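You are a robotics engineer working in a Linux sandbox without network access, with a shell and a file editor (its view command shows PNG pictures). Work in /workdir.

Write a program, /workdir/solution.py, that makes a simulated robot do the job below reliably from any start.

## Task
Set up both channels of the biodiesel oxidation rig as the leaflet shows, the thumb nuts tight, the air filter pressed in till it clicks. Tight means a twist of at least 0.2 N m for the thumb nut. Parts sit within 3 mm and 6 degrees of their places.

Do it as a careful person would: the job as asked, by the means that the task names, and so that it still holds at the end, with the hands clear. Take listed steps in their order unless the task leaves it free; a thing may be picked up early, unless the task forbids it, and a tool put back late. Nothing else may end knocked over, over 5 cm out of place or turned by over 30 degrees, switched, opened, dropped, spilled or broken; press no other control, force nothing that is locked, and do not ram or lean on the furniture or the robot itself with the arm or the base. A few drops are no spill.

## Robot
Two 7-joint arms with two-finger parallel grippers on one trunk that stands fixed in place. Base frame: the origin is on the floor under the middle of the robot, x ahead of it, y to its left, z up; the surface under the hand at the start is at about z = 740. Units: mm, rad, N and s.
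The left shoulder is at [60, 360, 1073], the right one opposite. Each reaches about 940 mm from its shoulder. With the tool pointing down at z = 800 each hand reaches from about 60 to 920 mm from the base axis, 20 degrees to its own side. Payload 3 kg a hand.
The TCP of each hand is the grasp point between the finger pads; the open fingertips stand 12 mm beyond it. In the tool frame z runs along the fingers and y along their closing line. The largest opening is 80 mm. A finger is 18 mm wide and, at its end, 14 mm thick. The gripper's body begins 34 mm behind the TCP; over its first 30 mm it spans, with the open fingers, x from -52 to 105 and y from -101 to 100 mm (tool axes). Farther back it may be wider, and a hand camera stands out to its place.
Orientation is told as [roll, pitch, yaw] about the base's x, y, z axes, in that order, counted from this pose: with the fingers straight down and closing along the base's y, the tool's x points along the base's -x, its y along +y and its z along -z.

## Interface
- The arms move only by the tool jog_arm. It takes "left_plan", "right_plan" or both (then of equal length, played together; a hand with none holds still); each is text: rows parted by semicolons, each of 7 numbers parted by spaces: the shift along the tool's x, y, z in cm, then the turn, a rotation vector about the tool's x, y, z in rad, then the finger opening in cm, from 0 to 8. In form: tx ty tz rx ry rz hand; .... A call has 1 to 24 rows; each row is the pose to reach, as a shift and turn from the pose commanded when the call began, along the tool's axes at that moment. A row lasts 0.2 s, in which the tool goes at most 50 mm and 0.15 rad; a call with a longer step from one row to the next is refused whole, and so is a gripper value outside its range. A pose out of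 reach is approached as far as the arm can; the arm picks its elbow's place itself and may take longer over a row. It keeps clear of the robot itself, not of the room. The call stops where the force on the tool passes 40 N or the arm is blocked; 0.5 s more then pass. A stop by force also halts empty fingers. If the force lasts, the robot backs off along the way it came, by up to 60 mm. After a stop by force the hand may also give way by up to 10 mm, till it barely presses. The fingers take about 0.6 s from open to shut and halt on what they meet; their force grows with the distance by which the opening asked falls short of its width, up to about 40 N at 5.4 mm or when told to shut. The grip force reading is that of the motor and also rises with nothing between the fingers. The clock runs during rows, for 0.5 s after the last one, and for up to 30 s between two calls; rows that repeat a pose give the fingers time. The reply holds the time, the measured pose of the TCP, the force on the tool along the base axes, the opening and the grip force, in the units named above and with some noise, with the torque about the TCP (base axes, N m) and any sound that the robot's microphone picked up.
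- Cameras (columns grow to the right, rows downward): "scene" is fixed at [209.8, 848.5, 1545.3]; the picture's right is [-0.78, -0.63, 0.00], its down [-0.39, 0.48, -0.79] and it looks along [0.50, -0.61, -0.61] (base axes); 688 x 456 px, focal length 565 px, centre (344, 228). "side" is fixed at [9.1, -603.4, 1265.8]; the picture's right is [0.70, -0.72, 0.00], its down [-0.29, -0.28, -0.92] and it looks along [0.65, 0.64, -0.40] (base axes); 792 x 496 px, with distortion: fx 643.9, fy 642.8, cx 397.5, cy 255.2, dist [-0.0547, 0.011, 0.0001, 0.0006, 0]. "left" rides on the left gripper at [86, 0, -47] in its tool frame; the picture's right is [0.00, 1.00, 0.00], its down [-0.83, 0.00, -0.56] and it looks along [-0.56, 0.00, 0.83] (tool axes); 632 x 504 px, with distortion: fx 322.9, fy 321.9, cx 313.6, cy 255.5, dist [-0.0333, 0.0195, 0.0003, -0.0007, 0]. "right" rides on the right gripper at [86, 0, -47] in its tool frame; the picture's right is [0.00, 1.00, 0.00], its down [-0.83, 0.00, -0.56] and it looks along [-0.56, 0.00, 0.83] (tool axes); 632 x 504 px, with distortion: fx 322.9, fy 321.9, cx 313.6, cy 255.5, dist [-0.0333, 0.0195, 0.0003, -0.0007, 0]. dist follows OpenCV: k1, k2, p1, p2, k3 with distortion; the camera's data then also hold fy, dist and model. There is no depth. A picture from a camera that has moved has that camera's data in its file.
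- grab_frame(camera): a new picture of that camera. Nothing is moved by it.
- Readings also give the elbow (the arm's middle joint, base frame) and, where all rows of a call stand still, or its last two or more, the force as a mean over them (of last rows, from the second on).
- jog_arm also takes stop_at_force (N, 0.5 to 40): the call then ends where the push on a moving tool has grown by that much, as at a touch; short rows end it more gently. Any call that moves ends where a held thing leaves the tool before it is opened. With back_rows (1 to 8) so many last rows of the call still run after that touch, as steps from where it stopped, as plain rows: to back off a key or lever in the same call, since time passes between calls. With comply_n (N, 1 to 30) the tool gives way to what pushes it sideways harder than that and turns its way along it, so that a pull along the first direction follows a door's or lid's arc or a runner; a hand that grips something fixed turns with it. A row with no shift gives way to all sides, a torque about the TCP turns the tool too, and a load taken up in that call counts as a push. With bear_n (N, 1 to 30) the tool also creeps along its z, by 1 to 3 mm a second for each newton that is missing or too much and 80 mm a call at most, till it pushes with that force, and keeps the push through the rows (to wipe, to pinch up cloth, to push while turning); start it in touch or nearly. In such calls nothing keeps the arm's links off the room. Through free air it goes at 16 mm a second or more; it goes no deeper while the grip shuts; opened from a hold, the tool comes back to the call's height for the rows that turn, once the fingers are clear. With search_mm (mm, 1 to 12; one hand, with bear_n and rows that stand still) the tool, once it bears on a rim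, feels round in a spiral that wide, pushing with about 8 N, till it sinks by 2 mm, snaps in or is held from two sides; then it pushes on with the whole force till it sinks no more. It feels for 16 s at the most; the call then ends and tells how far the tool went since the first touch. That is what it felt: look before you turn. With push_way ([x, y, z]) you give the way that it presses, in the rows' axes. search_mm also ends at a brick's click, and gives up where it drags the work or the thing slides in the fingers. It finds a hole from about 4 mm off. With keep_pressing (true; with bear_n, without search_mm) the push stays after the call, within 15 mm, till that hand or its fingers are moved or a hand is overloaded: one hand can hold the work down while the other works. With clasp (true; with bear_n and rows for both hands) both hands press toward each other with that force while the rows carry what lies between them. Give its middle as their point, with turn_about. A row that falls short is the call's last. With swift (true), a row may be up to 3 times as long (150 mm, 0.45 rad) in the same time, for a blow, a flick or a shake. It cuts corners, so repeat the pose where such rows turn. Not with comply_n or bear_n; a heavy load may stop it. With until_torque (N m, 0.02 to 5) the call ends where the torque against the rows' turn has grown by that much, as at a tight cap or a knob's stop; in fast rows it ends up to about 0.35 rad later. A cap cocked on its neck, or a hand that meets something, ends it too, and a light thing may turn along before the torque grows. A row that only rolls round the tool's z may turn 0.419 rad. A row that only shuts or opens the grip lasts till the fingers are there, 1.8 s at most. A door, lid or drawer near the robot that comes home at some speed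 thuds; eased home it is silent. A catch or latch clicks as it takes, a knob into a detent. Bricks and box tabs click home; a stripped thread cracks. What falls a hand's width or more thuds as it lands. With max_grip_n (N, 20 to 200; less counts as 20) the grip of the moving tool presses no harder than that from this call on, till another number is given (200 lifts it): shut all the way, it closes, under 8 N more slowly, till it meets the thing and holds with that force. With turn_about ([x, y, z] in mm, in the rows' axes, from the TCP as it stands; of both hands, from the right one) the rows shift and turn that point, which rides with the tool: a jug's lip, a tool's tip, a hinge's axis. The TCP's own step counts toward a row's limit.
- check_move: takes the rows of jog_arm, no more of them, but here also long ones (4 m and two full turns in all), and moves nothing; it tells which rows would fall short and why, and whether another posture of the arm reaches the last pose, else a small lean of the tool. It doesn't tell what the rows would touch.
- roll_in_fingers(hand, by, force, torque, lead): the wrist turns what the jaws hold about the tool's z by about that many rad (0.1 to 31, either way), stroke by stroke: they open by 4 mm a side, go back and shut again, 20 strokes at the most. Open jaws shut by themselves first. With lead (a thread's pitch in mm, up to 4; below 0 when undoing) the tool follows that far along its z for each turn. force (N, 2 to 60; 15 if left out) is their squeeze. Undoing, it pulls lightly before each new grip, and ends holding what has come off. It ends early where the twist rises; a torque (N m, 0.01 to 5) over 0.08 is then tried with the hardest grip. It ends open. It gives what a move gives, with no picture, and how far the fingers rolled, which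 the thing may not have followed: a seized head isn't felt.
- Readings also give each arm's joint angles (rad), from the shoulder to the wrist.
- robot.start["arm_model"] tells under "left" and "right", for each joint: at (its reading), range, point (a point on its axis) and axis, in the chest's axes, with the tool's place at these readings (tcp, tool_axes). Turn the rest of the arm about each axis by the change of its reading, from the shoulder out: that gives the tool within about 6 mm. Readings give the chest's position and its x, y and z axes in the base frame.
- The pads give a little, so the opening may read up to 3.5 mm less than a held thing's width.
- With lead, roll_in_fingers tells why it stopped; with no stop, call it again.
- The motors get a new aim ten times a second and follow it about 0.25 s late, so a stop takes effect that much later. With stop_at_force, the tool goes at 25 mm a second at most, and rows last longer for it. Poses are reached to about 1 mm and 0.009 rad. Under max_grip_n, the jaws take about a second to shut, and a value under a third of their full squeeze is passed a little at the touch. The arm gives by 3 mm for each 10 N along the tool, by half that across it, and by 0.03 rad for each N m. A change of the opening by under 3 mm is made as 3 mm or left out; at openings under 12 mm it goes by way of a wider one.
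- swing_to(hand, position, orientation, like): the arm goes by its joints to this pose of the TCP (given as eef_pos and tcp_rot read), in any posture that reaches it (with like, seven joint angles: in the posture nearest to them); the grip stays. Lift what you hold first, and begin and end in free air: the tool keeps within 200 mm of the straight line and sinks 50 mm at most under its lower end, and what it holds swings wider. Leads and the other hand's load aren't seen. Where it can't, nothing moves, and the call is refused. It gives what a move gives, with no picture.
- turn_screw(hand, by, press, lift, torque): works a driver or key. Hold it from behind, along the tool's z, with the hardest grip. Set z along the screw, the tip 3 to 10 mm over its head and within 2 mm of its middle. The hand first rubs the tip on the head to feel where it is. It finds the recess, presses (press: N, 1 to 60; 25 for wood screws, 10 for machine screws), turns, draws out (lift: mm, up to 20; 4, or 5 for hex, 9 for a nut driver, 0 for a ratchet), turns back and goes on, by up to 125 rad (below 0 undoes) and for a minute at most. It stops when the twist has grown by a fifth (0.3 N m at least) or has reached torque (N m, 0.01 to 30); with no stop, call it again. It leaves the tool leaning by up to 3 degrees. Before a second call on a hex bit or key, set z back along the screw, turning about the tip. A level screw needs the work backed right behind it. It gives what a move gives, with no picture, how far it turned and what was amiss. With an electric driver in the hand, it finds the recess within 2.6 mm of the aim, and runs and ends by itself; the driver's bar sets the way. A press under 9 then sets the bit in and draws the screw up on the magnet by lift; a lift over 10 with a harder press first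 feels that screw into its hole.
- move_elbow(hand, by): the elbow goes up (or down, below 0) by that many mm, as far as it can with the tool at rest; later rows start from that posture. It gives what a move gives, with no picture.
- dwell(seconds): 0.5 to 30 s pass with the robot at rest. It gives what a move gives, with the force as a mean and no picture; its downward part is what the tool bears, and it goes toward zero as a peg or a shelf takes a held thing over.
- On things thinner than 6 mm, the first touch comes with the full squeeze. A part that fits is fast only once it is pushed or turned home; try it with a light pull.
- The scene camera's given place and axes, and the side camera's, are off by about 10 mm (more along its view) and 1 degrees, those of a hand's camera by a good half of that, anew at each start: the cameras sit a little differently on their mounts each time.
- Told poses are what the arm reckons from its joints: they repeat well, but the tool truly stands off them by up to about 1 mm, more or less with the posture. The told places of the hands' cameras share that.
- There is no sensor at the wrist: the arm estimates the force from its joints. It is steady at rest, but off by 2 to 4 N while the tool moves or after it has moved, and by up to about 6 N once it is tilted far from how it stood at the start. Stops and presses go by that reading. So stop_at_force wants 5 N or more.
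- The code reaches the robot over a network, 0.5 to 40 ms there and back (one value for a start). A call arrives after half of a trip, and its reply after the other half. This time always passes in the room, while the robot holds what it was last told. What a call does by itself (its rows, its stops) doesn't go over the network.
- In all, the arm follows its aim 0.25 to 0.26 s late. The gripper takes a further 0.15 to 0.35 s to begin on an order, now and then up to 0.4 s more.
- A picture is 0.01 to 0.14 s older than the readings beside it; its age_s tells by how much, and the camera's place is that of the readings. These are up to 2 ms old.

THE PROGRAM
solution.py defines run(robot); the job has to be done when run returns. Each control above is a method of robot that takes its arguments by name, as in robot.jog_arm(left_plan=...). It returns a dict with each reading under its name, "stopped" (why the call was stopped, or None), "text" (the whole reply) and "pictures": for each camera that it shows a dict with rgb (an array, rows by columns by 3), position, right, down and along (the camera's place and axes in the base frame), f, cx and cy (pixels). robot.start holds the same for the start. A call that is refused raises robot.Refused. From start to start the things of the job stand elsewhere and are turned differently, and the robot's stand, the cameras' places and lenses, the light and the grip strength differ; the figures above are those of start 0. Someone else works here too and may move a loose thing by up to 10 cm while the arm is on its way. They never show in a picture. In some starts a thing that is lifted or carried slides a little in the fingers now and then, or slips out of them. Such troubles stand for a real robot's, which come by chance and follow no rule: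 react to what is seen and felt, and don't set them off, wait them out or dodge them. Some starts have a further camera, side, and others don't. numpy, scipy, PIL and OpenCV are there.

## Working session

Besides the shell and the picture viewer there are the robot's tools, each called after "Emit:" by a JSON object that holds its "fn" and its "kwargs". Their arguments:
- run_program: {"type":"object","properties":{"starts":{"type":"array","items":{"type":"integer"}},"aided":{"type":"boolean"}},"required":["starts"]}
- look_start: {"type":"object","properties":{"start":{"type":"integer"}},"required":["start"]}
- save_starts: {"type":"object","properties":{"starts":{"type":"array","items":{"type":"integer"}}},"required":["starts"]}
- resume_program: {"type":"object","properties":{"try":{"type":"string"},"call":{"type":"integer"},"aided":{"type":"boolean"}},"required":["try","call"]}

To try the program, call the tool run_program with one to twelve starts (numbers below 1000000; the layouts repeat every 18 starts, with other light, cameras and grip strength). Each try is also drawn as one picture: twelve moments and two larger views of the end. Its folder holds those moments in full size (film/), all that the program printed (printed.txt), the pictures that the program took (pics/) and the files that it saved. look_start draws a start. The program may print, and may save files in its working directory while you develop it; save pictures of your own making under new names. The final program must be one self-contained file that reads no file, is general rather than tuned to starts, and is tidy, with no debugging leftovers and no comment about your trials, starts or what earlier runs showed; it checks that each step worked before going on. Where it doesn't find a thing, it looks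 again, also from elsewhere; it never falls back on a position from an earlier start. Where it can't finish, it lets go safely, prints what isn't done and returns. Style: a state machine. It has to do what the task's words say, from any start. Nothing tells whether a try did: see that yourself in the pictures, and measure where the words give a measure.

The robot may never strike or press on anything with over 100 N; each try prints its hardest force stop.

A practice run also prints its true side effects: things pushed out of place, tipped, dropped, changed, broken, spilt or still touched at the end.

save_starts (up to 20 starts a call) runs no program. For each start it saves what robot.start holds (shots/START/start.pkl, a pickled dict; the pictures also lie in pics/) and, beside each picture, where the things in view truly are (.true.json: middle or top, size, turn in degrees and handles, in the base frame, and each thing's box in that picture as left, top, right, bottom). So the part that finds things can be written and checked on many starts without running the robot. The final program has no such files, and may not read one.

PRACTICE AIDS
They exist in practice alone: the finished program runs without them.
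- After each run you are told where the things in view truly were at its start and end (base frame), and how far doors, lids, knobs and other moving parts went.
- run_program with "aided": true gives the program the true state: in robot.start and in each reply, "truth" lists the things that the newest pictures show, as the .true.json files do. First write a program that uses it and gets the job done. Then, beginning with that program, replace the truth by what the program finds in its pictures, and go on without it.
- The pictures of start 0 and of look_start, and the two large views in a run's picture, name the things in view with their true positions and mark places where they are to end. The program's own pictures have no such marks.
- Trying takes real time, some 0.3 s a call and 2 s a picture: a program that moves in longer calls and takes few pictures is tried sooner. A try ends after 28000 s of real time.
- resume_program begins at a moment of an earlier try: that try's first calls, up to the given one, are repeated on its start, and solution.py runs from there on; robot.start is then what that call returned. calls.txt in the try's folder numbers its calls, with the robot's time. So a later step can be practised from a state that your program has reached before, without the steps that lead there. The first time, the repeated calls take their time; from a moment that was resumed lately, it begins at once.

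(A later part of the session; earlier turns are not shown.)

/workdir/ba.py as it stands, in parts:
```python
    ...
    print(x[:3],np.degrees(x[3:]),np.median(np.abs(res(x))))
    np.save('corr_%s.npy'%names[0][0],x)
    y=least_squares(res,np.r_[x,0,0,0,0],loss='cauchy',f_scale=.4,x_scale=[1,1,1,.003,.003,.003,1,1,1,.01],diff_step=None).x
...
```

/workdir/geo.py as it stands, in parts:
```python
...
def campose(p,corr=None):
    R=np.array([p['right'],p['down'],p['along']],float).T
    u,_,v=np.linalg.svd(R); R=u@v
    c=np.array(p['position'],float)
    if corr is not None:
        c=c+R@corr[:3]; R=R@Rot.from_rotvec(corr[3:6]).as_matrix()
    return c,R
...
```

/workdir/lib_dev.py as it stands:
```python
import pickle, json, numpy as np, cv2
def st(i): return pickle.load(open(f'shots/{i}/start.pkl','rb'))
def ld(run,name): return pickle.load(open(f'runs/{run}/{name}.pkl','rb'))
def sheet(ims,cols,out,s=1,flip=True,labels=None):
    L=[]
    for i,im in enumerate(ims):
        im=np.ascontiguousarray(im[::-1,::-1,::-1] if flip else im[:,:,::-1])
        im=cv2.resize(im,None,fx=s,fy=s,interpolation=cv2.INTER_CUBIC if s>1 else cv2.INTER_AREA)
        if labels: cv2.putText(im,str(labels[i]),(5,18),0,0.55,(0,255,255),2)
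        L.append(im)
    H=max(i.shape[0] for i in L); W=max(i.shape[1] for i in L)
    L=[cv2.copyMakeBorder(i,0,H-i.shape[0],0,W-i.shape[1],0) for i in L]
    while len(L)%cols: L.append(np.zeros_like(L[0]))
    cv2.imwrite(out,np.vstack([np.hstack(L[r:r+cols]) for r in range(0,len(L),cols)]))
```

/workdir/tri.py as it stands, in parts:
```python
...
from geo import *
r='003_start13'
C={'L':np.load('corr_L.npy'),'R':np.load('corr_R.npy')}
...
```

```bash
mkdir -p /workdir/src; cd /workdir; cat > src/a_vision.py <<'E'
import cv2
import numpy as np
from scipy.spatial.transform import Rotation

UP = np.array([0.0, 0.0, 1.0])


# ---------------------------------------------------------------- poses (4 x 4, mm)

def pose(x=0.0, y=0.0, z=0.0, yaw=0.0):
    c, s = np.cos(yaw), np.sin(yaw)
    return np.array([[c, -s, 0, x], [s, c, 0, y], [0, 0, 1, z], [0, 0, 0, 1.0]])


def twist(v):
    """The pose made of a shift and a rotation vector."""
    T = np.eye(4)
    T[:3, 3] = v[:3]
    T[:3, :3] = cv2.Rodrigues(np.array(v[3:], float))[0]
    return T


def untwist(T):
    return np.r_[T[:3, 3], Rotation.from_matrix(T[:3, :3]).as_rotvec()]


def turn(x=0.0, y=0.0, z=0.0):
    return twist([0, 0, 0, x, y, z])


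def inv(T):
    out = np.eye(4)
    out[:3, :3] = T[:3, :3].T
    out[:3, 3] = -T[:3, :3].T @ T[:3, 3]
    return out


def apply(T, points):
    return np.asarray(points, float) @ T[:3, :3].T + T[:3, 3]


def unit(v):
    return v / (np.linalg.norm(v, axis=-1, keepdims=True) + 1e-12)


def yaw_of(T):
    return float(np.arctan2(T[1, 0], T[0, 0]))


def lean_of(T):
    return float(np.arccos(np.clip(T[2, 2], -1, 1)))


def wrap(a):
    return (a + np.pi) % (2 * np.pi) - np.pi


# ---------------------------------------------------------------- shapes

class Shape:
    """A rigid thing as a camera sees it: sampled edges, and the solids that hide edges.

    An edge's sign is +1 where its outer side is the brighter one, -1 where it is the
    darker one and 0 where either may be.
    """

    def __init__(self):
        self.edges = []
        self.cylinders = []
        self.boxes = []

    def edge(self, points, along, outward, sign=0, radius=0.0, tag=""):
        n = len(points)
        self.edges.append((np.c_[points, np.broadcast_to(along, (n, 3)), np.broadcast_to(outward, (n, 3)),
                                 np.full(n, radius), np.full(n, sign)], tag))

    def circle(self, x, y, z, r, sign=0, start=0.0, end=2 * np.pi, tag=""):
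        n = int(np.clip((end - start) * r / 2.0, 4 + 2 * (end - start), 48))
        a = start + (np.arange(n) + 0.5) / n * (end - start)
        out = np.c_[np.cos(a), np.sin(a), np.zeros(n)]
        self.edge(r * out + (x, y, z), np.cross(UP, out), out, sign, tag=tag)

    def line(self, a, b, outward=(0, 0, 0), sign=0, radius=0.0, tag=""):
        a, b = np.array(a, float), np.array(b, float)
        n = int(np.clip(np.linalg.norm(b - a) / 2.0, 3, 22))
        self.edge(a + np.outer((np.arange(n) + 0.5) / n, b - a), unit(b - a), outward, sign, radius, tag)

    def rod(self, a, b, r, sign=0, tag=""):
        """The two outlines of a round bar."""
        self.line(a, b, sign=sign, radius=r, tag=tag)
        self.line(a, b, sign=sign, radius=-r, tag=tag)

    def cylinder(self, x, y, z0, z1, r, ends=(True, True), sign=0, solid=True, tag=""):
        margin = min(1.5, (z1 - z0) / 4)
        self.rod((x, y, z0 + margin), (x, y, z1 - margin), r, sign, tag)
        for z, seen in zip((z0, z1), ends):
            if seen:
                self.circle(x, y, z, r, tag=tag)
        if solid:
            self.cylinders.append((x, y, z0, z1, r))

    def box(self, lo, hi, inset=2.0, foot=True, tag=""):
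        lo, hi = np.array(lo, float), np.array(hi, float)
        for axis in range(3):
            u, v = (axis + 1) % 3, (axis + 2) % 3
            for cu in (lo, hi):
                for cv in (lo, hi):
                    a, b = np.zeros(3), np.zeros(3)
                    a[u] = b[u] = cu[u]
                    a[v] = b[v] = cv[v]
                    a[axis], b[axis] = lo[axis] + inset, hi[axis] - inset
                    if foot or max(a[2], b[2]) > lo[2]:
                        self.line(a, b, tag=tag)
        self.boxes.append(np.r_[lo, hi])

    def done(self):
        self.samples = np.vstack([e for e, _ in self.edges]) if self.edges else np.zeros((0, 11))
        self.group = np.repeat(np.arange(len(self.edges)), [len(e) for e, _ in self.edges])
        self.tags = np.array([tag for _, tag in self.edges], str)[self.group]
        self.cylinders = np.array(self.cylinders, float).reshape(-1, 5)
        self.boxes = np.array(self.boxes, float).reshape(-1, 6)
        return self

    def outline(self, eye):
        """Edge points, their directions and their outer sides, seen from eye."""
        s = self.samples
        side = unit(np.cross(s[:, 3:6], s[:, :3] - eye))
        radius = s[:, 9:10]
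        outward = np.where(radius != 0, side * np.sign(radius), s[:, 6:9])
        return s[:, :3] + side * radius, s[:, 3:6], outward

    def hides(self, points, eye, grow):
        """Which points this shape, grown by so much, hides from eye."""
        d = eye - points
        d = np.where(np.abs(d) < 1e-9, 1e-9, d)
        hidden = np.zeros(len(points), bool)
        if len(self.boxes):
            t0 = (self.boxes[:, None, :3] - grow - points) / d
            t1 = (self.boxes[:, None, 3:] + grow - points) / d
            near, far = np.minimum(t0, t1).max(2), np.maximum(t0, t1).min(2)
            hidden |= ((near < far) & (far > 0) & (near < 1)).any(0)
        if len(self.cylinders):
            x, y, z0, z1, r = self.cylinders.T[:, :, None]
            px, py = points[:, 0] - x, points[:, 1] - y
            a = d[:, 0] ** 2 + d[:, 1] ** 2
            b = px * d[:, 0] + py * d[:, 1]
            disc = b * b - a * (px * px + py * py - (r + grow) ** 2)
            root = np.sqrt(np.maximum(disc, 0))
            t0, t1 = (z0 - grow - points[:, 2]) / d[:, 2], (z1 + grow - points[:, 2]) / d[:, 2]
            near = np.maximum((-b - root) / a, np.minimum(t0, t1))
            far = np.minimum((-b + root) / a, np.maximum(t0, t1))
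            hidden |= ((disc > 0) & (near < far) & (far > 0) & (near < 1)).any(0)
        return hidden


class Body:
    """A shape at a pose."""

    def __init__(self, shape, T):
        self.shape, self.T = shape, T


def finger_shape(gap):
    """The gripper in its tool frame, as far as it hides things."""
    s = Shape()
    for side in (-1, 1):
        for x, y0, y1, z0, z1 in ((10, -1, 16, -9, 13), (11, 4, 22, -20, -5), (12, 2, 28, -40, -16)):
            ys = sorted((side * (gap / 2 + y0), side * (gap / 2 + y1)))
            s.boxes.append((-x, ys[0], z0, x, ys[1], z1))
    s.boxes.append((-20, -101, -100, 20, 101, -34))
    return s.done()


# ---------------------------------------------------------------- pictures

class View:
    """A picture, with the pose that its camera had."""

    def __init__(self, picture, T, hiders=()):
        self.T = T
        self.hiders = list(hiders)
        self.rgb = np.asarray(picture["rgb"])
        self.image = cv2.GaussianBlur(self.rgb.astype(np.float32), (0, 0), 0.6)
        self.f = np.array([picture["f"], picture.get("fy", picture["f"])], float)
        self.c = np.array([picture["cx"], picture["cy"]], float)
        self.dist = np.array(picture.get("dist", np.zeros(5)), float)
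        self.size = np.array(self.rgb.shape[1::-1])

    @property
    def eye(self):
        return self.T[:3, 3]

    def lens(self, q):
        """Pixels of points that are given in the camera's frame."""
        z = np.maximum(q[..., 2], 1.0)
        x, y = np.clip(q[..., 0] / z, -2, 2), np.clip(q[..., 1] / z, -2, 2)
        k1, k2, p1, p2, k3 = self.dist
        r = x * x + y * y
        s = 1 + r * (k1 + r * (k2 + r * k3))
        return np.stack([x * s + 2 * p1 * x * y + p2 * (r + 2 * x * x),
                         y * s + p1 * (r + 2 * y * y) + 2 * p2 * x * y], -1) * self.f + self.c

    def project(self, points):
        return self.lens(apply(inv(self.T), points))

    def rays(self, pixels):
        K = np.array([[self.f[0], 0, self.c[0]], [0, self.f[1], self.c[1]], [0, 0, 1]])
        xy = cv2.undistortPoints(np.array(pixels, float).reshape(-1, 1, 2), K, self.dist).reshape(-1, 2)
        return unit(np.c_[xy, np.ones(len(xy))] @ self.T[:3, :3].T)

    def on_level(self, pixels, z):
        d = self.rays(pixels)
        return self.eye + d * ((z - self.eye[2]) / np.minimum(d[:, 2], -1e-3))[:, None]

    def inside(self, pixels, margin=4):
        return ((pixels > margin) & (pixels < self.size - 1 - margin)).all(-1)

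    def sample(self, pixels, image=None):
        image = self.image if image is None else image
        pixels = np.asarray(pixels, np.float32)
        flat = pixels.reshape(-1, 2)
        rows = -(-len(flat) // 512)
        flat = np.resize(flat, (rows, 512, 2))
        out = cv2.remap(image, flat, None, cv2.INTER_LINEAR, borderMode=cv2.BORDER_REPLICATE)
        count = int(np.prod(pixels.shape[:-1]))
        return out.reshape((-1,) + image.shape[2:])[:count].reshape(pixels.shape[:-1] + image.shape[2:])

    def sees(self, points, scene, own=None):
        """Which points lie in the picture with nothing of the scene in front of them."""
        seen = self.inside(self.project(points)) & ((points - self.eye) @ self.T[:3, 2] > 15)
        for body, grow in [(b, -0.35) for b in scene if b is not own] + [(b, 0.7) for b in self.hiders] + \
                ([(own, -0.25)] if own is not None else []):
            if not seen.any():
                break
            back = inv(body.T)
            seen[seen] = ~body.shape.hides(apply(back, points[seen]), apply(back, self.eye), grow)
        return seen

    def edges_of(self, body, scene):
        """The body's visible edge samples: numbers, points (its own frame), pixels, normals."""
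        points, along, outward = body.shape.outline(apply(inv(body.T), self.eye))
        index = np.flatnonzero(self.sees(apply(body.T, points), scene, body))
        points, along, outward = points[index], along[index], outward[index]
        M = inv(self.T) @ body.T
        pixels = self.lens(apply(M, points))
        step = self.lens(apply(M, points + 0.2 * along)) - pixels
        normals = unit(step)[:, ::-1] * (1, -1)
        side = ((self.lens(apply(M, points + 0.2 * outward)) - pixels) * normals).sum(1)
        normals[side < 0] *= -1
        scale = 0.2 * self.f[0] / np.maximum(apply(M, points)[:, 2], 1)
        keep = np.linalg.norm(step, axis=1) > 0.25 * scale
        return index[keep], points[keep], pixels[keep], normals[keep]

    def contrast(self, pixels, normals, signs, offsets):
        """Strength of an edge across each normal, at each of the offsets along it."""
        along = normals[:, None, ::-1] * (1, -1)
        line = pixels[:, None] + normals[:, None] * offsets[None, :, None]
        across = 0.75 * normals[:, None]
        outer = sum(self.sample(line + across + k * along) for k in (-1.2, 0, 1.2)) / 3
        inner = sum(self.sample(line - across + k * along) for k in (-1.2, 0, 1.2)) / 3
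        step = outer - inner
        strength = np.linalg.norm(step, axis=2) / np.sqrt(3 * ((outer + inner).mean(2) / 2 + 20))
        return np.where(step.sum(2) * signs[:, None] < 0, 0.15 * strength, strength)

    def nearest_edges(self, pixels, normals, signs, reach):
        """For each sample the offset of the likeliest edge within reach, and a weight for it."""
        offsets = np.arange(-reach - 0.5, reach + 0.75, 0.5)
        g = self.contrast(pixels, normals, signs, offsets)
        peak = (g[:, 1:-1] >= g[:, :-2]) & (g[:, 1:-1] > g[:, 2:])
        score = np.where(peak, np.sqrt(np.minimum(g[:, 1:-1], 3.0)), 0) * np.exp(-0.5 * (offsets[1:-1] / (0.8 * reach)) ** 2)
        k = score.argmax(1) + 1
        rows = np.arange(len(k))
        a, b, c = g[rows, k - 1], g[rows, k], g[rows, k + 1]
        found = offsets[k] + 0.25 * (a - c) / np.minimum(a - 2 * b + c, -1e-6)
        weight = np.clip((b - 0.22) / 0.6, 0, 1) * (score.max(1) > 0)
        return np.where(weight > 0, found, 0), weight


# ---------------------------------------------------------------- fitting shapes to pictures

class Unknown:
    """A pose that a fit may change, with the spread (mm, rad) of its first guess on each axis.

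    It moves bodies and views. The axes are those of the body's or the camera's own frame,
    or of the frame given in it; a spread of zero holds an axis fixed.
    """

    def __init__(self, movers, spread, frame=None):
        self.movers = list(movers)
        self.spread = np.array(spread, float)
        self.frame = np.eye(4) if frame is None else frame
        self.value = np.zeros(6)

    def change(self, step):
        self.value += step
        D = self.frame @ twist(step) @ inv(self.frame)
        for mover in self.movers:
            mover.T = mover.T @ D


def fit(views, bodies, unknowns, scene, reaches=(6, 4, 2.5, 2, 1.5, 1.5)):
    """Change the unknowns till the bodies' edges lie on the pictures' edges.

    Returns for each body the share of its visible edge samples that met an edge, and their number.
    """
    n = 6 * len(unknowns)
    spread = np.concatenate([u.spread for u in unknowns]) if unknowns else np.zeros(0)
    free = spread > 0
    nudges = [twist(d) for d in np.diag([0.01] * 3 + [1e-4] * 3)]
    for reach in reaches:
        rows, gaps, weights = [], [], []
        met, seen = np.zeros(len(bodies)), np.zeros(len(bodies))
        for view in views:
            for b, body in enumerate(bodies):
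                index, points, pixels, normals = view.edges_of(body, scene)
                if not len(index):
                    continue
                gap, weight = view.nearest_edges(pixels, normals, body.shape.samples[index, 10], reach)
                met[b] += ((np.abs(gap) < 1.1) * np.minimum(3 * weight, 1)).sum()
                seen[b] += len(index)
                M = inv(view.T) @ body.T
                J = np.zeros((len(index), n))
                for k, u in enumerate(unknowns):
                    moves_view = any(m is view for m in u.movers)
                    if moves_view or any(m is body for m in u.movers):
                        for axis in np.flatnonzero(u.spread):
                            D = u.frame @ nudges[axis] @ inv(u.frame)
                            moved = view.lens(apply(inv(D) @ M if moves_view else M @ D, points))
                            J[:, 6 * k + axis] = ((moved - pixels) * normals).sum(1) / (0.01 if axis < 3 else 1e-4)
                rows.append(J[:, free])
                gaps.append(gap)
                weights.append(weight)
        if not rows or not free.any():
            break
        J, gap, weight = np.vstack(rows), np.concatenate(gaps), np.concatenate(weights)
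        value = np.concatenate([u.value for u in unknowns])[free]
        prior = 6.0 / spread[free] ** 2
        step = np.zeros(free.sum())
        for scale in (reach, 0.5 * reach, 0.35 * reach, 0.35 * reach):
            w = weight / (1 + ((gap - J @ step) / scale) ** 2) ** 1.5
            step = np.linalg.solve((J * w[:, None]).T @ J + np.diag(prior), J.T @ (w * gap) - prior * value)
        full = np.zeros(n)
        full[free] = step
        for k, u in enumerate(unknowns):
            u.change(full[6 * k:6 * k + 6])
    return met / np.maximum(seen, 1), seen
E
cat > src/b_shapes.py <<'E'


# ---------------------------------------------------------------- the rig and its parts
# Sizes in mm. The rig's origin is on the bench between the wells, x to the back, y to channel A.
# A part's origin is on its main axis at its lowest point.

DECK = 55.0
WELL_Y, POST_Y, RING_Y, PORT_X, PORT_Y = 42.0, 76.0, 118.0, 50.0, 35.0
AIR_X, PROBE_X = 50.0, -38.0


def rig_shape():
    s = Shape()
    s.boxes.append((-60, -153, 0, 70, 153, DECK))
    s.line((-60, -72, DECK), (-60, 72, DECK), tag="front")
    s.line((70, -72, DECK), (70, 72, DECK), (1, 0, 0), 1, tag="back")
    s.circle(AIR_X, 0, DECK, 3.5, 1, tag="air")
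    s.circle(PROBE_X, 0, DECK, 3.5, 1, tag="probe")
    for side in (1, -1):
        s.line((-56, side * 76, DECK), (66, side * 76, DECK), (0, side, 0), 1, tag="seam")
        s.circle(0, side * WELL_Y, DECK, 20.5, 1, tag="well")
        s.circle(0, side * RING_Y, DECK + 7, 26, -1, tag="ring")
        s.circle(0, side * RING_Y, DECK + 7, 31, 1, tag="ring")
        s.circle(0, side * RING_Y, DECK, 31, 1, tag="ring")
        s.cylinder(0, side * POST_Y, DECK, 126, 7, (False, True), tag="post")
        s.cylinder(0, side * POST_Y, 126, 153, 4, (False, True), tag="stud")
        s.cylinder(PORT_X, side * PORT_Y, DECK, 123, 5, (False, False), tag="pipe")
        s.cylinder(PORT_X, side * PORT_Y, 123, 141, 8, tag="port")
        s.circle(PORT_X, side * PORT_Y, 141, 3.5, 1, tag="port hole")
    return s.done()


def sleeve_shape():
    s = Shape()
    s.cylinder(0, 0, 0, 46, 20, (True, False), tag="body")
    s.cylinder(0, 0, 46, 58, 23, tag="flange")
    s.circle(0, 0, 58, 17, tag="bore")
    return s.done()


def glass_shape(r, height, band):
    s = Shape()
    s.cylinder(0, 0, 0, height, r, solid=False, tag="wall")
    s.circle(0, 0, band, r, tag="band")
    s.circle(0, 0, band + 3, r, tag="band")
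    return s.done()


def plate(s, r, ear, ear_r, z0, z1):
    """A drop-shaped plate whose ear lies on the x axis."""
    a = np.arccos((r - ear_r) / ear)
    for z in (z0, z1):
        s.circle(0, 0, z, r, start=a, end=2 * np.pi - a, tag="round")
        s.circle(ear, 0, z, ear_r, start=-a, end=a, tag="ear")
        for side in (1, -1):
            n = np.array([np.cos(a), side * np.sin(a), 0])
            s.line(n * r + (0, 0, z), n * ear_r + (ear, 0, z), n, tag="flank")
    for t in np.linspace(0, 1, 9):
        s.cylinders.append((t * ear, 0, z0, z1, r + t * (ear_r - r)))


def cover_shape():
    s = Shape()
    plate(s, 27, 42, 7, 5, 15)
    s.circle(42, 0, 15, 4.5, tag="ear hole")
    s.circle(-7, 0, 15, 6.5, 1, tag="hole")
    s.cylinder(14, 0, 15, 23, 7, tag="boss")
    s.circle(14, 0, 23, 3.5, 1, tag="boss hole")
    s.cylinder(0, 0, 0, 5, 21, (True, False), tag="spigot")
    return s.done()


def head_shape():
    s = Shape()
    plate(s, 19, 35, 8, 5, 15)
    s.circle(35, 0, 15, 4.5, tag="ear hole")
    s.circle(7, 0, 15, 3.5, 1, tag="hole")
    s.circle(-7, 0, 15, 3.5, 1, tag="hole")
    s.cylinder(0, 0, 0, 5, 12, (True, False), tag="spigot")
    return s.done()


def nut_shape():
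    s = Shape()
    s.cylinder(0, 0, 4, 14, 12, tag="knurl")
    s.cylinder(0, 0, 0, 4, 8, (True, False), tag="collar")
    s.circle(0, 0, 14, 4, 1, tag="hole")
    return s.done()


def lance_shape():
    """The long leg on the z axis, the short one 50 mm along x."""
    s = Shape()
    s.cylinder(0, 0, 0, 105, 3, (True, False), tag="long leg")
    s.cylinder(50, 0, 93, 105, 3, (True, False), tag="short leg")
    for x in (0, 50):
        s.cylinder(x, 0, 105, 111, 5, tag="collar")
        s.cylinder(x, 0, 111, 130, 3, (False, False), tag="neck")
    s.box((14, -6, 131), (36, 6, 147), tag="block")
    return s.done()


def bridge_shape():
    s = Shape()
    for x in (-28, 28):
        s.cylinder(x, 0, 0, 14, 3, (True, False), tag="leg")
        s.cylinder(x, 0, 14, 19, 5, tag="collar")
        s.cylinder(x, 0, 19, 39, 3, (False, False), tag="neck")
    s.box((-11, -6, 40), (11, 6, 56), tag="block")
    return s.done()


def electrode_shape():
    s = Shape()
    s.cylinder(0, 0, 0, 57, 6, (True, False), -0, tag="shaft")
    s.cylinder(0, 0, 57, 82.5, 9, tag="cap")
    s.circle(0, 0, 84, 7.5, tag="top")
    return s.done()


def probe_shape():
    s = Shape()
    s.cylinder(0, 0, 0, 30, 3, (True, False), tag="shaft")
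    s.cylinder(0, 0, 30, 58.5, 7, tag="cap")
    s.circle(0, 0, 60, 5.5, tag="top")
    return s.done()


def filter_shape():
    s = Shape()
    s.cylinder(0, 0, 0, 12, 3, (True, False), tag="shaft")
    s.cylinder(0, 0, 12, 56.5, 11, tag="cap")
    s.circle(0, 0, 25, 11, tag="band")
    s.circle(0, 0, 43, 11, tag="band")
    s.circle(0, 0, 58, 9.5, tag="top")
    return s.done()


def rack_shape(depth, width):
    s = Shape()
    s.box((-depth / 2, -width / 2, 0), (depth / 2, width / 2, 42), foot=False, tag="rack")
    return s.done()


SHAPES = {"rig": rig_shape(), "sleeve": sleeve_shape(), "tube": glass_shape(16, 120, 102),
          "cup": glass_shape(25, 70, 53), "cover": cover_shape(), "head": head_shape(), "nut": nut_shape(),
          "lance": lance_shape(), "bridge": bridge_shape(), "electrode": electrode_shape(),
          "probe": probe_shape(), "filter": filter_shape(),
          "glass rack": rack_shape(75, 204), "electrode rack": rack_shape(80, 210)}
E
cat > dims.py <<'E'
from lib_dev import *
import geo,sys
exec(open('src/a_vision.py').read()); exec(open('src/b_shapes.py').read())
np.set_printoptions(precision=2,suppress=True,linewidth=200)
r='003_start13'
NOM=np.eye(4); NOM[:3,:3]=np.array([[0,1,0],[-.8268,0,-.5624],[-.5624,0,.8268]]).T; NOM[:3,3]=(85.7,.2,-47.3)
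def mk(n,run=r,gap=80):
    p=ld(run,n); T=np.eye(4); c,R=geo.campose(p); T[:3,:3]=R; T[:3,3]=c
    tool=T@inv(NOM)
    v=View(p,T@twist(np.load('corr_%s.npy'%n[0])),[Body(finger_shape(gap),tool)]); v.name=n; return v
def draw(v,bodies,scene,s=3,crop=None):
    im=cv2.resize(v.rgb,None,fx=s,fy=s,interpolation=cv2.INTER_CUBIC); U=[]
    for b in bodies:
        i,_,px,_=v.edges_of(b,scene); U.append(px)
        for u in px: cv2.circle(im,tuple(int(x) for x in (u+.5)*s*16-8),20,(255,0,255),-1,cv2.LINE_AA,4)
    if crop:
        U=np.vstack(U); lo=np.maximum((U.min(0)-crop)*s,0).astype(int); hi=((U.max(0)+crop)*s).astype(int); im=im[lo[1]:hi[1],lo[0]:hi[0]]
    return im
def B(k,x,y,z=740,yaw=0,off=0):
    b=Body(SHAPES[k],pose(x,y+1,z,np.radians(yaw))@pose(-off)); b.kind=k; return b
def report(views,b,scene,reach=3):
    rows={}
    for v in views:
        i,pts,px,nr=v.edges_of(b,scene)
        if not len(i): continue
        g,w=v.nearest_edges(px,nr,b.shape.samples[i,10],reach)
        out=b.shape.outline(apply(inv(b.T),v.eye))[2][i]
        J=np.stack([((v.project(apply(b.T,pts+.01*d))-px)*nr).sum(1)/.01 for d in (np.eye(3)[0],np.eye(3)[1],np.eye(3)[2],out)],1)
        for k in np.unique(b.shape.group[i]):
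            m=b.shape.group[i]==k; e=b.shape.edges[k][0]
            key=k-1 if e[0,9]<0 else k
            rows.setdefault(key,[]).append(np.c_[J[m],g[m],w[m]])
    for k in sorted(rows):
        A=np.vstack(rows[k]); J,g,w=A[:,:4],A[:,4],A[:,5]; x=np.zeros(4); e,tag=b.shape.edges[k]
        if w.sum()<5: continue
        for sc in (3,1.5,.8,.8):
            ww=w/(1+((g-J@x)/sc)**2)**1.5; x=np.linalg.solve((J*ww[:,None]).T@J+np.eye(4)*.5,J.T@(ww*g))
        c=e[:,:3].mean(0); rr=abs(e[0,9]) or np.linalg.norm(e[0,:3]-c)
        print('  %-9s %s c=%s r=%.1f d(xyzr)=%s w=%.2f in=%.2f'%(tag,'rod' if e[0,9] else '   ',c.round(1),rr,x,w.mean(),ww.sum()/w.sum()))
if __name__=='__main__':
    L=[mk('L%02d'%i) for i in range(27)]; R=[mk('R%02d'%i) for i in range(11)]
    S=dict(rig=B('rig',725.5,50),sleeve=B('sleeve',665,243),sleeve2=B('sleeve',685,-133),cup=B('cup',671,421),cup2=B('cup',603,-292),tube=B('tube',775,347,746),tube2=B('tube',775,407,746),
      cover=B('cover',581,280,740,-102,11),cover2=B('cover',599,-190,740,113,11),head=B('head',587,181,740,119,12),head2=B('head',557,-94,740,-74,12),nut=B('nut',577,108),nut2=B('nut',598,32),
      lance=B('lance',754,258,746),lance2=B('lance',754,300,746),bridge=B('bridge',806,-190,768,90),bridge2=B('bridge',806,-290,768,90),electrode=B('electrode',756.5,-160,746),electrode2=B('electrode',756.5,-210,746),
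      probe=B('probe',756.5,-265,752),filter=B('filter',756.5,-320,770),rackL=B('glass rack',776,341.5),rackR=B('electrode rack',777,-245))
    for k in ('lance','lance2'): S[k].T=S[k].T@turn(0,.03,0)
    sc=list(S.values())
    for it in range(2):
        U=[Unknown([b],[3,3,0 if b.kind not in('lance','tube') else 1]+([.05,.05] if b.kind in('lance','tube','electrode') else [0,0])+[.05 if b.kind in('rig','cover','head','lance','bridge') else 0]) for b in sc]
        U+=[Unknown(L,[3]*3+[.01]*3),Unknown(R,[3]*3+[.01]*3)]+[Unknown([v],[.5]*3+[.002]*3) for v in L+R]
        q=fit(L+R,sc,U,sc,(4,3,2,2))
    for (k,b),a,n in zip(S.items(),*q): print(k,untwist(b.T),round(a,2),n)
    pickle.dump(({k:(b.kind,b.T) for k,b in S.items()},{v.name:v.T for v in L+R}),open('fit13.pkl','wb'))
    for k in sys.argv[1:]: print(k); report(L+R,S[k],sc)
E
time python3 dims.py rig
```

```text
rig [725.52  51.16 740.     0.     0.    -0.  ] 0.64 13256.0
sleeve [665.67 244.5  740.     0.     0.     0.  ] 0.79 3042.0
sleeve2 [ 684.79 -131.36  740.      0.      0.      0.  ] 0.78 1773.0
cup [672.18 423.18 740.     0.     0.     0.  ] 0.73 1864.0
cup2 [ 602.85 -291.38  740.      0.      0.      0.  ] 0.73 759.0
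tube [774.97 347.51 744.92  -0.01   0.01  -0.  ] 0.65 1369.0
tube2 [775.42 407.76 744.84  -0.     0.01   0.  ] 0.68 1261.0
cover [583.83 291.58 740.    -0.    -0.    -1.78] 0.66 2812.0
cover2 [ 603.83 -198.78  740.      0.      0.      1.99] 0.6 1531.0
head [593.83 171.31 740.     0.     0.     2.08] 0.83 3055.0
head2 [553.72 -80.34 740.     0.     0.    -1.29] 0.75 1636.0
nut [575.63 109.07 740.     0.     0.     0.  ] 0.55 1337.0
nut2 [596.16  33.34 740.     0.     0.     0.  ] 0.59 1218.0
lance [753.4  258.99 744.36  -0.     0.03  -0.  ] 0.84 1970.0
lance2 [753.39 300.97 744.36  -0.     0.03  -0.  ] 0.85 1495.0
bridge [ 807.21 -189.01  768.      0.      0.      1.57] 0.75 1864.0
bridge2 [ 807.22 -289.18  768.      0.      0.      1.57] 0.73 1254.0
electrode [ 757.25 -158.7   746.      0.     -0.      0.  ] 0.85 1084.0
electrode2 [ 757.39 -208.88  746.     -0.     -0.     -0.  ] 0.87 998.0
probe [ 757.03 -264.01  752.      0.      0.      0.  ] 0.92 720.0
filter [ 757.07 -319.15  770.      0.      0.      0.  ] 0.74 992.0
rackL [775.39 342.84 740.     0.     0.     0.  ] 0.91 1645.0
rackR [ 777.19 -243.85  740.      0.      0.      0.  ] 0.75 1238.0
rig
  front         c=[-60.   0.  55.] r=68.7 d(xyzr)=[ 0.43 -0.   -0.29  0.  ] w=0.99 in=0.81
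  back          c=[70.  0. 55.] r=68.7 d(xyzr)=[-0.11 -0.   -0.36 -0.11] w=0.97 in=0.80
  air           c=[50.  0. 55.] r=3.5 d(xyzr)=[-0.08 -0.01 -0.05 -0.53] w=0.99 in=0.86
  probe         c=[-38.   0.  55.] r=3.5 d(xyzr)=[ 0.   -0.13 -0.03 -1.2 ] w=1.00 in=0.89
  seam          c=[ 5. 76. 55.] r=58.2 d(xyzr)=[ 0.    0.35 -0.65  0.35] w=1.00 in=0.79
  well          c=[-0. 42. 55.] r=20.5 d(xyzr)=[-0.1  -0.1  -0.07 -0.15] w=1.00 in=0.91
  ring          c=[  0. 118.  62.] r=26.0 d(xyzr)=[-0.08 -0.66  0.68  0.3 ] w=0.80 in=0.44
  ring          c=[  0. 118.  62.] r=31.0 d(xyzr)=[-0.31 -0.98  0.35 -0.8 ] w=0.85 in=0.51
  ring          c=[  0. 118.  55.] r=31.0 d(xyzr)=[ 0.06 -0.56  0.33 -0.57] w=0.86 in=0.49
  post      rod c=[ 0.  76.  90.5] r=7.0 d(xyzr)=[-0.2   0.87 -0.   -0.52] w=0.95 in=0.74
  post          c=[ -0.  76. 126.] r=7.0 d(xyzr)=[-0.19  0.82 -0.71 -0.51] w=0.88 in=0.69
  stud      rod c=[  0.   76.  139.5] r=4.0 d(xyzr)=[-0.16  0.92 -0.   -0.08] w=0.98 in=0.68
  stud          c=[ -0.  76. 153.] r=4.0 d(xyzr)=[-0.18  0.41 -0.43 -0.71] w=0.85 in=0.59
  pipe      rod c=[50. 35. 89.] r=5.0 d(xyzr)=[-0.12 -0.    0.   -0.11] w=0.97 in=0.87
  port      rod c=[ 50.  35. 132.] r=8.0 d(xyzr)=[-0.17  0.04  0.   -0.64] w=1.00 in=0.87
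  port          c=[ 50.  35. 123.] r=8.0 d(xyzr)=[-0.17  0.04  0.37 -0.71] w=1.00 in=0.93
  port          c=[ 50.  35. 141.] r=8.0 d(xyzr)=[-0.12  0.04  0.4  -0.45] w=1.00 in=0.85
  port hole     c=[ 50.  35. 141.] r=3.5 d(xyzr)=[ 0.08  0.17 -0.58 -0.37] w=0.99 in=0.60
  seam          c=[  5. -76.  55.] r=58.2 d(xyzr)=[-0.   -0.2  -0.81  0.2 ] w=0.99 in=0.91
  well          c=[ -0. -42.  55.] r=20.5 d(xyzr)=[ 0.03 -0.05 -0.04 -0.15] w=1.00 in=0.92
  ring          c=[   0. -118.   62.] r=26.0 d(xyzr)=[0.05 0.55 0.75 0.33] w=0.80 in=0.42
  ring          c=[   0. -118.   62.] r=31.0 d(xyzr)=[-0.25  0.76  0.37 -0.56] w=0.80 in=0.51
  ring          c=[   0. -118.   55.] r=31.0 d(xyzr)=[ 0.15 -0.06  0.23 -0.38] w=0.90 in=0.46
  post      rod c=[  0.  -76.   90.5] r=7.0 d(xyzr)=[ 0.03 -0.97  0.   -0.54] w=0.95 in=0.73
  post          c=[ -0. -76. 126.] r=7.0 d(xyzr)=[ 0.03 -0.85 -0.68 -0.47] w=0.87 in=0.70
  stud      rod c=[  0.  -76.  139.5] r=4.0 d(xyzr)=[ 0.02 -0.82  0.   -0.1 ] w=0.94 in=0.67
  stud          c=[ -0. -76. 153.] r=4.0 d(xyzr)=[ 0.29 -0.54 -0.66 -0.73] w=0.82 in=0.57
  pipe      rod c=[ 50. -35.  89.] r=5.0 d(xyzr)=[-0.05  0.03  0.   -0.13] w=0.97 in=0.86
  port      rod c=[ 50. -35. 132.] r=8.0 d(xyzr)=[-0.07  0.03  0.   -0.65] w=1.00 in=0.89
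  port          c=[ 50. -35. 123.] r=8.0 d(xyzr)=[-0.13  0.06  0.44 -0.72] w=1.00 in=0.93
  port          c=[ 50. -35. 141.] r=8.0 d(xyzr)=[-0.12  0.12  0.46 -0.46] w=0.98 in=0.83
  port hole     c=[ 50. -35. 141.] r=3.5 d(xyzr)=[ 0.01  0.15 -0.47 -0.38] w=1.00 in=0.69
real	0m17.086s
user	0m20.117s
sys	0m1.043s
```

```bash
cd /workdir; python3 dims.py sleeve cup tube cover head nut lance bridge electrode2 probe filter rackL rackR | tail -n +24 | sed 's/d(xyzr)=//; s/  */ /g'
```

```text
sleeve
 body rod c=[ 0. 0. 23.] r=20.0 [-0.09 -0.1 -0. 0.12] w=0.77 in=0.84
 body c=[-0. -0. 0.] r=20.0 [-0.08 0.01 0.98 -0.09] w=0.87 in=0.70
 flange rod c=[ 0. 0. 52.] r=23.0 [-0.04 0.01 -0. 0.12] w=0.97 in=0.74
 flange c=[-0. -0. 46.] r=23.0 [-0.07 0.02 -0.04 -0.11] w=0.66 in=0.72
 flange c=[-0. -0. 58.] r=23.0 [-0.05 -0. -0.04 0.08] w=1.00 in=0.90
 bore c=[-0. -0. 58.] r=17.0 [ 0.06 0.04 -0.03 0.45] w=0.99 in=0.57
cup
 wall rod c=[ 0. 0. 35.] r=25.0 [-0.15 -0.05 0. -0.09] w=0.87 in=0.48
 wall c=[-0. 0. 0.] r=25.0 [-0.03 -0.13 0.16 -0.29] w=0.72 in=0.62
 wall c=[-0. 0. 70.] r=25.0 [-0.11 -0.5 -0.59 -0.25] w=0.89 in=0.57
 band c=[-0. 0. 53.] r=25.0 [-0.16 -0.41 0.56 0.08] w=0.81 in=0.64
 band c=[-0. 0. 56.] r=25.0 [-0.14 -0.29 0.58 0.05] w=0.84 in=0.66
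tube
 wall rod c=[ 0. 0. 60.] r=16.0 [ 0.03 0.03 0. -0.25] w=0.96 in=0.56
 wall c=[ -0. 0. 120.] r=16.0 [ 0.02 -0.02 0.12 -0.17] w=0.97 in=0.68
 band c=[ -0. 0. 102.] r=16.0 [-0.09 -0.06 0.14 -0.35] w=0.60 in=0.31
 band c=[ -0. 0. 105.] r=16.0 [-0.31 -0.16 -0.17 0.31] w=0.78 in=0.66
cover
 round c=[-11.5 -0. 5. ] r=33.7 [-0.23 -0.21 0.9 -0.54] w=0.95 in=0.73
 ear c=[47.7 -0. 5. ] r=5.9 [-1.03 -0.09 1.61 0.49] w=0.89 in=0.64
 flank c=[29.1 14.9 5. ] r=17.4 [0.07 0.12 1.84 0.14] w=1.00 in=0.71
 flank c=[ 29.1 -14.9 5. ] r=17.4 [-0.06 0.11 0.38 -0.12] w=0.81 in=0.54
 round c=[-11.5 -0. 15. ] r=33.7 [-0.18 -0.03 -0.17 -0.16] w=0.99 in=0.90
 ear c=[47.7 -0. 15. ] r=5.9 [-1.3 0.1 -0.03 0.99] w=1.00 in=0.88
 flank c=[29.1 14.9 15. ] r=17.4 [ 0.09 0.17 -0.13 0.19] w=1.00 in=0.72
 flank c=[ 29.1 -14.9 15. ] r=17.4 [ 0.06 -0.11 -0.12 0.12] w=1.00 in=0.81
 ear hole c=[42. -0. 15.] r=4.5 [-2.24 0.13 -0.05 -0.56] w=0.85 in=0.76
 hole c=[-7. 0. 15.] r=6.5 [-2.19 -0.08 -0.05 -0.47] w=0.89 in=0.86
 boss rod c=[14. 0. 19.] r=7.0 [-1. -0.31 0. -0.32] w=0.75 in=0.28
 boss c=[14. -0. 15.] r=7.0 [-2.07 -0. 0.23 -0.73] w=0.85 in=0.73
 boss c=[14. -0. 23.] r=7.0 [-0.19 -0.1 -0.14 -0.79] w=0.85 in=0.36
 boss hole c=[14. 0. 23.] r=3.5 [-1.7 0.3 -0.08 -0.41] w=0.89 in=0.57
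 spigot c=[ 0. -0. 0.] r=21.0 [-0.36 0.02 0.04 0.12] w=1.00 in=0.93
head
 round c=[-9.5 -0. 5. ] r=23.4 [ 0.06 0.06 1.39 -0.55] w=0.93 in=0.58
 ear c=[41.1 -0. 5. ] r=7.7 [-0.21 0.18 1.66 0.4 ] w=0.86 in=0.70
 flank c=[21.7 12.8 5. ] r=15.6 [-0.08 -0.24 -0.38 -0.25] w=0.84 in=0.41
 flank c=[ 21.7 -12.8 5. ] r=15.6 [ 0.03 -0.08 2.1 0.08] w=1.00 in=0.65
 round c=[-9.5 -0. 15. ] r=23.4 [-0.16 -0.01 -0.05 -0.17] w=1.00 in=0.85
 ear c=[41.1 -0. 15. ] r=7.7 [-0.28 -0.04 -0.15 0.75] w=0.99 in=0.82
 flank c=[21.7 12.8 15. ] r=15.6 [ 0.03 0.1 -0.1 0.11] w=1.00 in=0.77
 flank c=[ 21.7 -12.8 15. ] r=15.6 [ 0.06 -0.19 -0.18 0.2 ] w=0.99 in=0.68
 ear hole c=[35. -0. 15.] r=4.5 [-0.21 -0.06 -0.03 -0.05] w=1.00 in=0.83
 hole c=[ 7. 0. 15.] r=3.5 [-0.2 0. -0.02 -0.15] w=1.00 in=0.90
 hole c=[-7. 0. 15.] r=3.5 [-0.2 0.04 -0.02 -0.15] w=1.00 in=0.90
 spigot c=[-0. 0. 0.] r=12.0 [-0.1 0.22 0.25 -0.09] w=1.00 in=0.95
nut
 knurl rod c=[0. 0. 9.] r=12.0 [0.09 0.09 0. 1.18] w=0.93 in=0.80
 knurl c=[-0. 0. 4.] r=12.0 [0.02 0.12 0.14 0.96] w=0.98 in=0.84
 knurl c=[-0. 0. 14.] r=12.0 [0.05 0.15 0.03 0.99] w=0.92 in=0.84
 collar c=[-0. -0. 0.] r=8.0 [0.5 0.2 0.05 0.07] w=0.95 in=0.71
 hole c=[-0. 0. 14.] r=4.0 [0.02 0.13 0.17 0.02] w=1.00 in=0.90
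lance
 long leg rod c=[ 0. 0. 52.5] r=3.0 [-0.07 -0.05 0. -0.12] w=0.99 in=0.85
 short leg rod c=[50. 0. 99.] r=3.0 [ 0.07 -0.01 0. 0.02] w=0.99 in=0.80
 short leg c=[50. -0. 93.] r=3.0 [ 0.01 0.03 -0.1 -0.04] w=0.97 in=0.73
 collar rod c=[ 0. 0. 108.] r=5.0 [-0.03 -0. -0. -0.19] w=0.96 in=0.86
 collar c=[ -0. -0. 105.] r=5.0 [ 0. 0.02 -0.41 -0.14] w=0.99 in=0.78
 collar c=[ -0. -0. 111.] r=5.0 [ 0.04 0.06 0.45 -0.06] w=0.96 in=0.69
 neck rod c=[ 0. 0. 120.5] r=3.0 [ 0.05 0.01 0. -0.09] w=0.98 in=0.82
 collar rod c=[ 50. 0. 108.] r=5.0 [-0.01 0.01 -0. -0.15] w=1.00 in=0.85
 collar c=[ 50. -0. 105.] r=5.0 [-0. -0.03 -0.41 -0.19] w=1.00 in=0.81
 collar c=[ 50. -0. 111.] r=5.0 [ 0.12 0.03 0.29 -0.06] w=0.97 in=0.68
 neck rod c=[ 50. 0. 120.5] r=3.0 [ 0.04 -0.04 0. -0.09] w=1.00 in=0.86
 block c=[ 25. -6. 131.] r=8.0 [ 0. 0.28 1.12 -0. ] w=1.00 in=0.62
 block c=[ 25. -6. 147.] r=8.0 [-0. -0.02 -0.33 -0. ] w=0.90 in=0.43
 block c=[ 25. 6. 131.] r=8.0 [0. 0.12 1.5 0. ] w=1.00 in=0.53
 block c=[ 25. 6. 147.] r=8.0 [ 0. -0.45 -0.31 0. ] w=0.97 in=0.46
 block c=[ 14. 0. 131.] r=3.0 [-0.25 -0. 0.83 -0. ] w=0.96 in=0.80
 block c=[ 14. 0. 147.] r=3.0 [-0.08 0. -0.82 -0. ] w=1.00 in=0.67
 block c=[ 36. 0. 147.] r=3.0 [-0.09 0. -0.09 -0. ] w=1.00 in=0.80
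 block c=[ 14. -6. 139.] r=5.0 [ 0.12 0.12 -0. -0. ] w=0.98 in=0.74
 block c=[ 14. 6. 139.] r=5.0 [-0.2 -0.19 0. 0. ] w=0.95 in=0.90
 block c=[ 36. -6. 139.] r=5.0 [-0.05 0.09 0. -0. ] w=0.99 in=0.98
 block c=[ 36. 6. 139.] r=5.0 [-0.07 -0.06 0. -0. ] w=0.99 in=0.73
bridge
 collar rod c=[-28. 0. 16.5] r=5.0 [ 0.03 0.12 -0. -0.19] w=1.00 in=0.90
 collar c=[-28. -0. 14.] r=5.0 [-0.01 0.23 0.05 -0.17] w=1.00 in=0.87
 collar c=[-28. -0. 19.] r=5.0 [ 0.06 -0.06 1.16 -0.05] w=0.97 in=0.48
 neck rod c=[-28. 0. 29.] r=3.0 [-0.06 0.27 -0. -0.32] w=0.99 in=0.82
 collar rod c=[28. 0. 16.5] r=5.0 [-0.02 0.15 0. -0.23] w=1.00 in=0.90
 collar c=[28. -0. 14.] r=5.0 [-0.01 0.19 0.12 -0.21] w=1.00 in=0.86
 collar c=[28. -0. 19.] r=5.0 [ 0.08 0.12 1.3 -0.06] w=0.96 in=0.50
 neck rod c=[28. 0. 29.] r=3.0 [-0.06 0.31 0. -0.34] w=0.98 in=0.78
 block c=[ 0. -6. 56.] r=8.0 [ 0. 0.35 -0.35 0. ] w=1.00 in=0.61
 block c=[ 0. 6. 40.] r=8.0 [ 0. -0.13 1.7 0. ] w=1.00 in=0.81
 block c=[ 0. 6. 56.] r=8.0 [ 0. -0.59 -0.38 -0. ] w=1.00 in=0.89
 block c=[-11. 0. 40.] r=3.0 [-0.51 0. 1.5 -0. ] w=0.90 in=0.90
 block c=[11. 0. 40.] r=3.0 [ 0.57 -0. 1.31 -0. ] w=0.92 in=0.82
 block c=[-11. 0. 56.] r=3.0 [-0.53 -0. -0.48 -0. ] w=1.00 in=0.77
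 block c=[11. 0. 56.] r=3.0 [ 0.62 -0. -0.43 0. ] w=0.85 in=0.46
 block c=[-11. -6. 48.] r=5.0 [-0.51 0.5 0. -0. ] w=0.98 in=0.74
 block c=[-11. 6. 48.] r=5.0 [-0.15 -0.07 0. -0. ] w=0.91 in=0.63
 block c=[11. -6. 48.] r=5.0 [ 0.72 0.81 -0. 0. ] w=1.00 in=0.66
 block c=[11. 6. 48.] r=5.0 [ 0.47 -0.27 0. -0. ] w=0.91 in=0.46
electrode2
 shaft rod c=[ 0. 0. 28.5] r=6.0 [-0.17 -0.07 0. -0.18] w=1.00 in=0.81
 cap rod c=[ 0. 0. 69.8] r=9.0 [-0.05 -0.03 0. -0.14] w=1.00 in=0.90
 cap c=[-0. -0. 57.] r=9.0 [-0.11 -0.04 0.86 -0.17] w=0.81 in=0.81
 cap c=[-0. -0. 82.5] r=9.0 [ 0. 0.02 -0.03 -0.03] w=0.92 in=0.78
 top c=[-0. 0. 84.] r=7.5 [ 0.01 -0.02 0.05 0.06] w=0.98 in=0.74
probe
 cap rod c=[ 0. 0. 44.2] r=7.0 [-0.06 -0.02 0. -0.15] w=1.00 in=0.89
 cap c=[-0. -0. 30.] r=7.0 [-0.04 -0.02 0. -0.1 ] w=1.00 in=0.93
 cap c=[-0. -0. 58.5] r=7.0 [-0.03 0.02 -0.04 -0.03] w=0.99 in=0.74
 top c=[ 0. -0. 60.] r=5.5 [0.08 0.09 0.04 0.12] w=0.96 in=0.72
filter
 cap rod c=[ 0. 0. 34.2] r=11.0 [ 0. 0.01 -0. 0.09] w=0.96 in=0.75
 cap c=[-0. 0. 12.] r=11.0 [-0.04 0.04 0.01 0.1 ] w=0.83 in=0.82
 cap c=[-0. 0. 56.5] r=11.0 [-0.09 0.07 -0.4 0.03] w=0.93 in=0.70
 band c=[-0. 0. 25.] r=11.0 [-0.12 0.09 0.91 0.04] w=1.00 in=0.87
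 band c=[-0. 0. 43.] r=11.0 [ 0.01 0.05 0.95 -0.04] w=1.00 in=0.84
 top c=[-0. -0. 58.] r=9.5 [-0.11 0.07 0.13 -0.49] w=0.91 in=0.86
rackL
 rack c=[ -0. -102. 42.] r=33.9 [-0. 0.02 -0.16 0. ] w=1.00 in=0.93
 rack c=[ -0. 102. 42.] r=33.9 [-0. 0.05 -0.07 0. ] w=0.93 in=0.89
 rack c=[-37.5 0. 42. ] r=95.5 [-0.09 -0. -0.27 -0. ] w=0.99 in=0.94
 rack c=[37.5 0. 42. ] r=95.5 [ 1.07 0. -0.23 -0. ] w=0.97 in=0.90
 rack c=[ -37.5 -102. 21. ] r=18.0 [-0.1 0.12 0. 0. ] w=0.65 in=0.84
 rack c=[-37.5 102. 21. ] r=18.0 [ 0.39 0.36 0. -0. ] w=0.98 in=0.80
 rack c=[ 37.5 -102. 21. ] r=18.0 [ 0.87 0.08 -0. 0. ] w=0.86 in=0.79
rackR
 rack c=[ 0. -105. 42.] r=36.3 [ 0. -0.01 -0.2 0. ] w=0.99 in=0.97
 rack c=[ 0. 105. 42.] r=36.3 [ 0. -0.03 -0.26 -0. ] w=1.00 in=0.93
 rack c=[-40. -0. 42.] r=98.3 [ 0.02 0. -0.27 -0. ] w=0.99 in=0.90
 rack c=[40. -0. 42.] r=98.3 [-0.09 -0. 1.17 0. ] w=0.49 in=0.46
 rack c=[ -40. -105. 21.] r=18.0 [-0.03 -0.11 -0. 0. ] w=0.88 in=0.80
 rack c=[-40. 105. 21.] r=18.0 [ 0.19 -0.02 0. 0. ] w=0.91 in=0.91
 rack c=[ 40. 105. 21.] r=18.0 [ 0.81 0.58 -0. -0. ] w=0.64 in=0.55
```

```bash
cd /workdir; cat > ov.py <<'E'
from dims import *
S,VT=pickle.load(open('fit13.pkl','rb'))
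S={k:Body(SHAPES[a],T) for k,(a,T) in S.items()}; sc=list(S.values())
def ov(n,k,size=420,raw=False,pt=None,rad=None):
    v=mk(n); v.T=VT[n]
    if pt is None:
        im=draw(v,[S[k]],sc,6,8)
        if raw:
            px=v.edges_of(S[k],sc)[2]; lo=np.maximum(px.min(0)-8,0).astype(int); hi=(px.max(0)+8).astype(int); im=v.rgb[lo[1]:hi[1],lo[0]:hi[0]]
    else:
        u=v.project(apply(S[k].T,[pt]))[0].astype(int); s=8
        im=cv2.resize(v.rgb,None,fx=s,fy=s,interpolation=cv2.INTER_CUBIC) if raw else draw(v,[S[k]],sc,s)
        im=im[max(0,u[1]-rad)*s:(u[1]+rad)*s,max(0,u[0]-rad)*s:(u[0]+rad)*s]
    f=size/max(im.shape[:2]); im=cv2.resize(im,None,fx=f,fy=f,interpolation=cv2.INTER_CUBIC if f>1 else cv2.INTER_AREA)
    return (255*(im/255.)**.7).astype(np.uint8)
if __name__=='__main__':
    sheet([ov('L05','rig',raw=True,pt=(0,76,140),rad=35),ov('L05','rig',raw=True,pt=(50,35,135),rad=28),ov('L05','rig',raw=True,pt=(0,42,55),rad=45),ov('L11','rig',raw=True,pt=(0,118,58),rad=65),
    ov('L21','nut',raw=True),ov('L17','nut',raw=True),ov('L20','cover',raw=True),ov('L19','cover',raw=True),ov('L21','head',raw=True),ov('L18','head',raw=True),ov('L01','sleeve',raw=True),ov('L02','lance',raw=True)],4,'v/a.png')
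E
python3 ov.py
```

```text
(no output)
```

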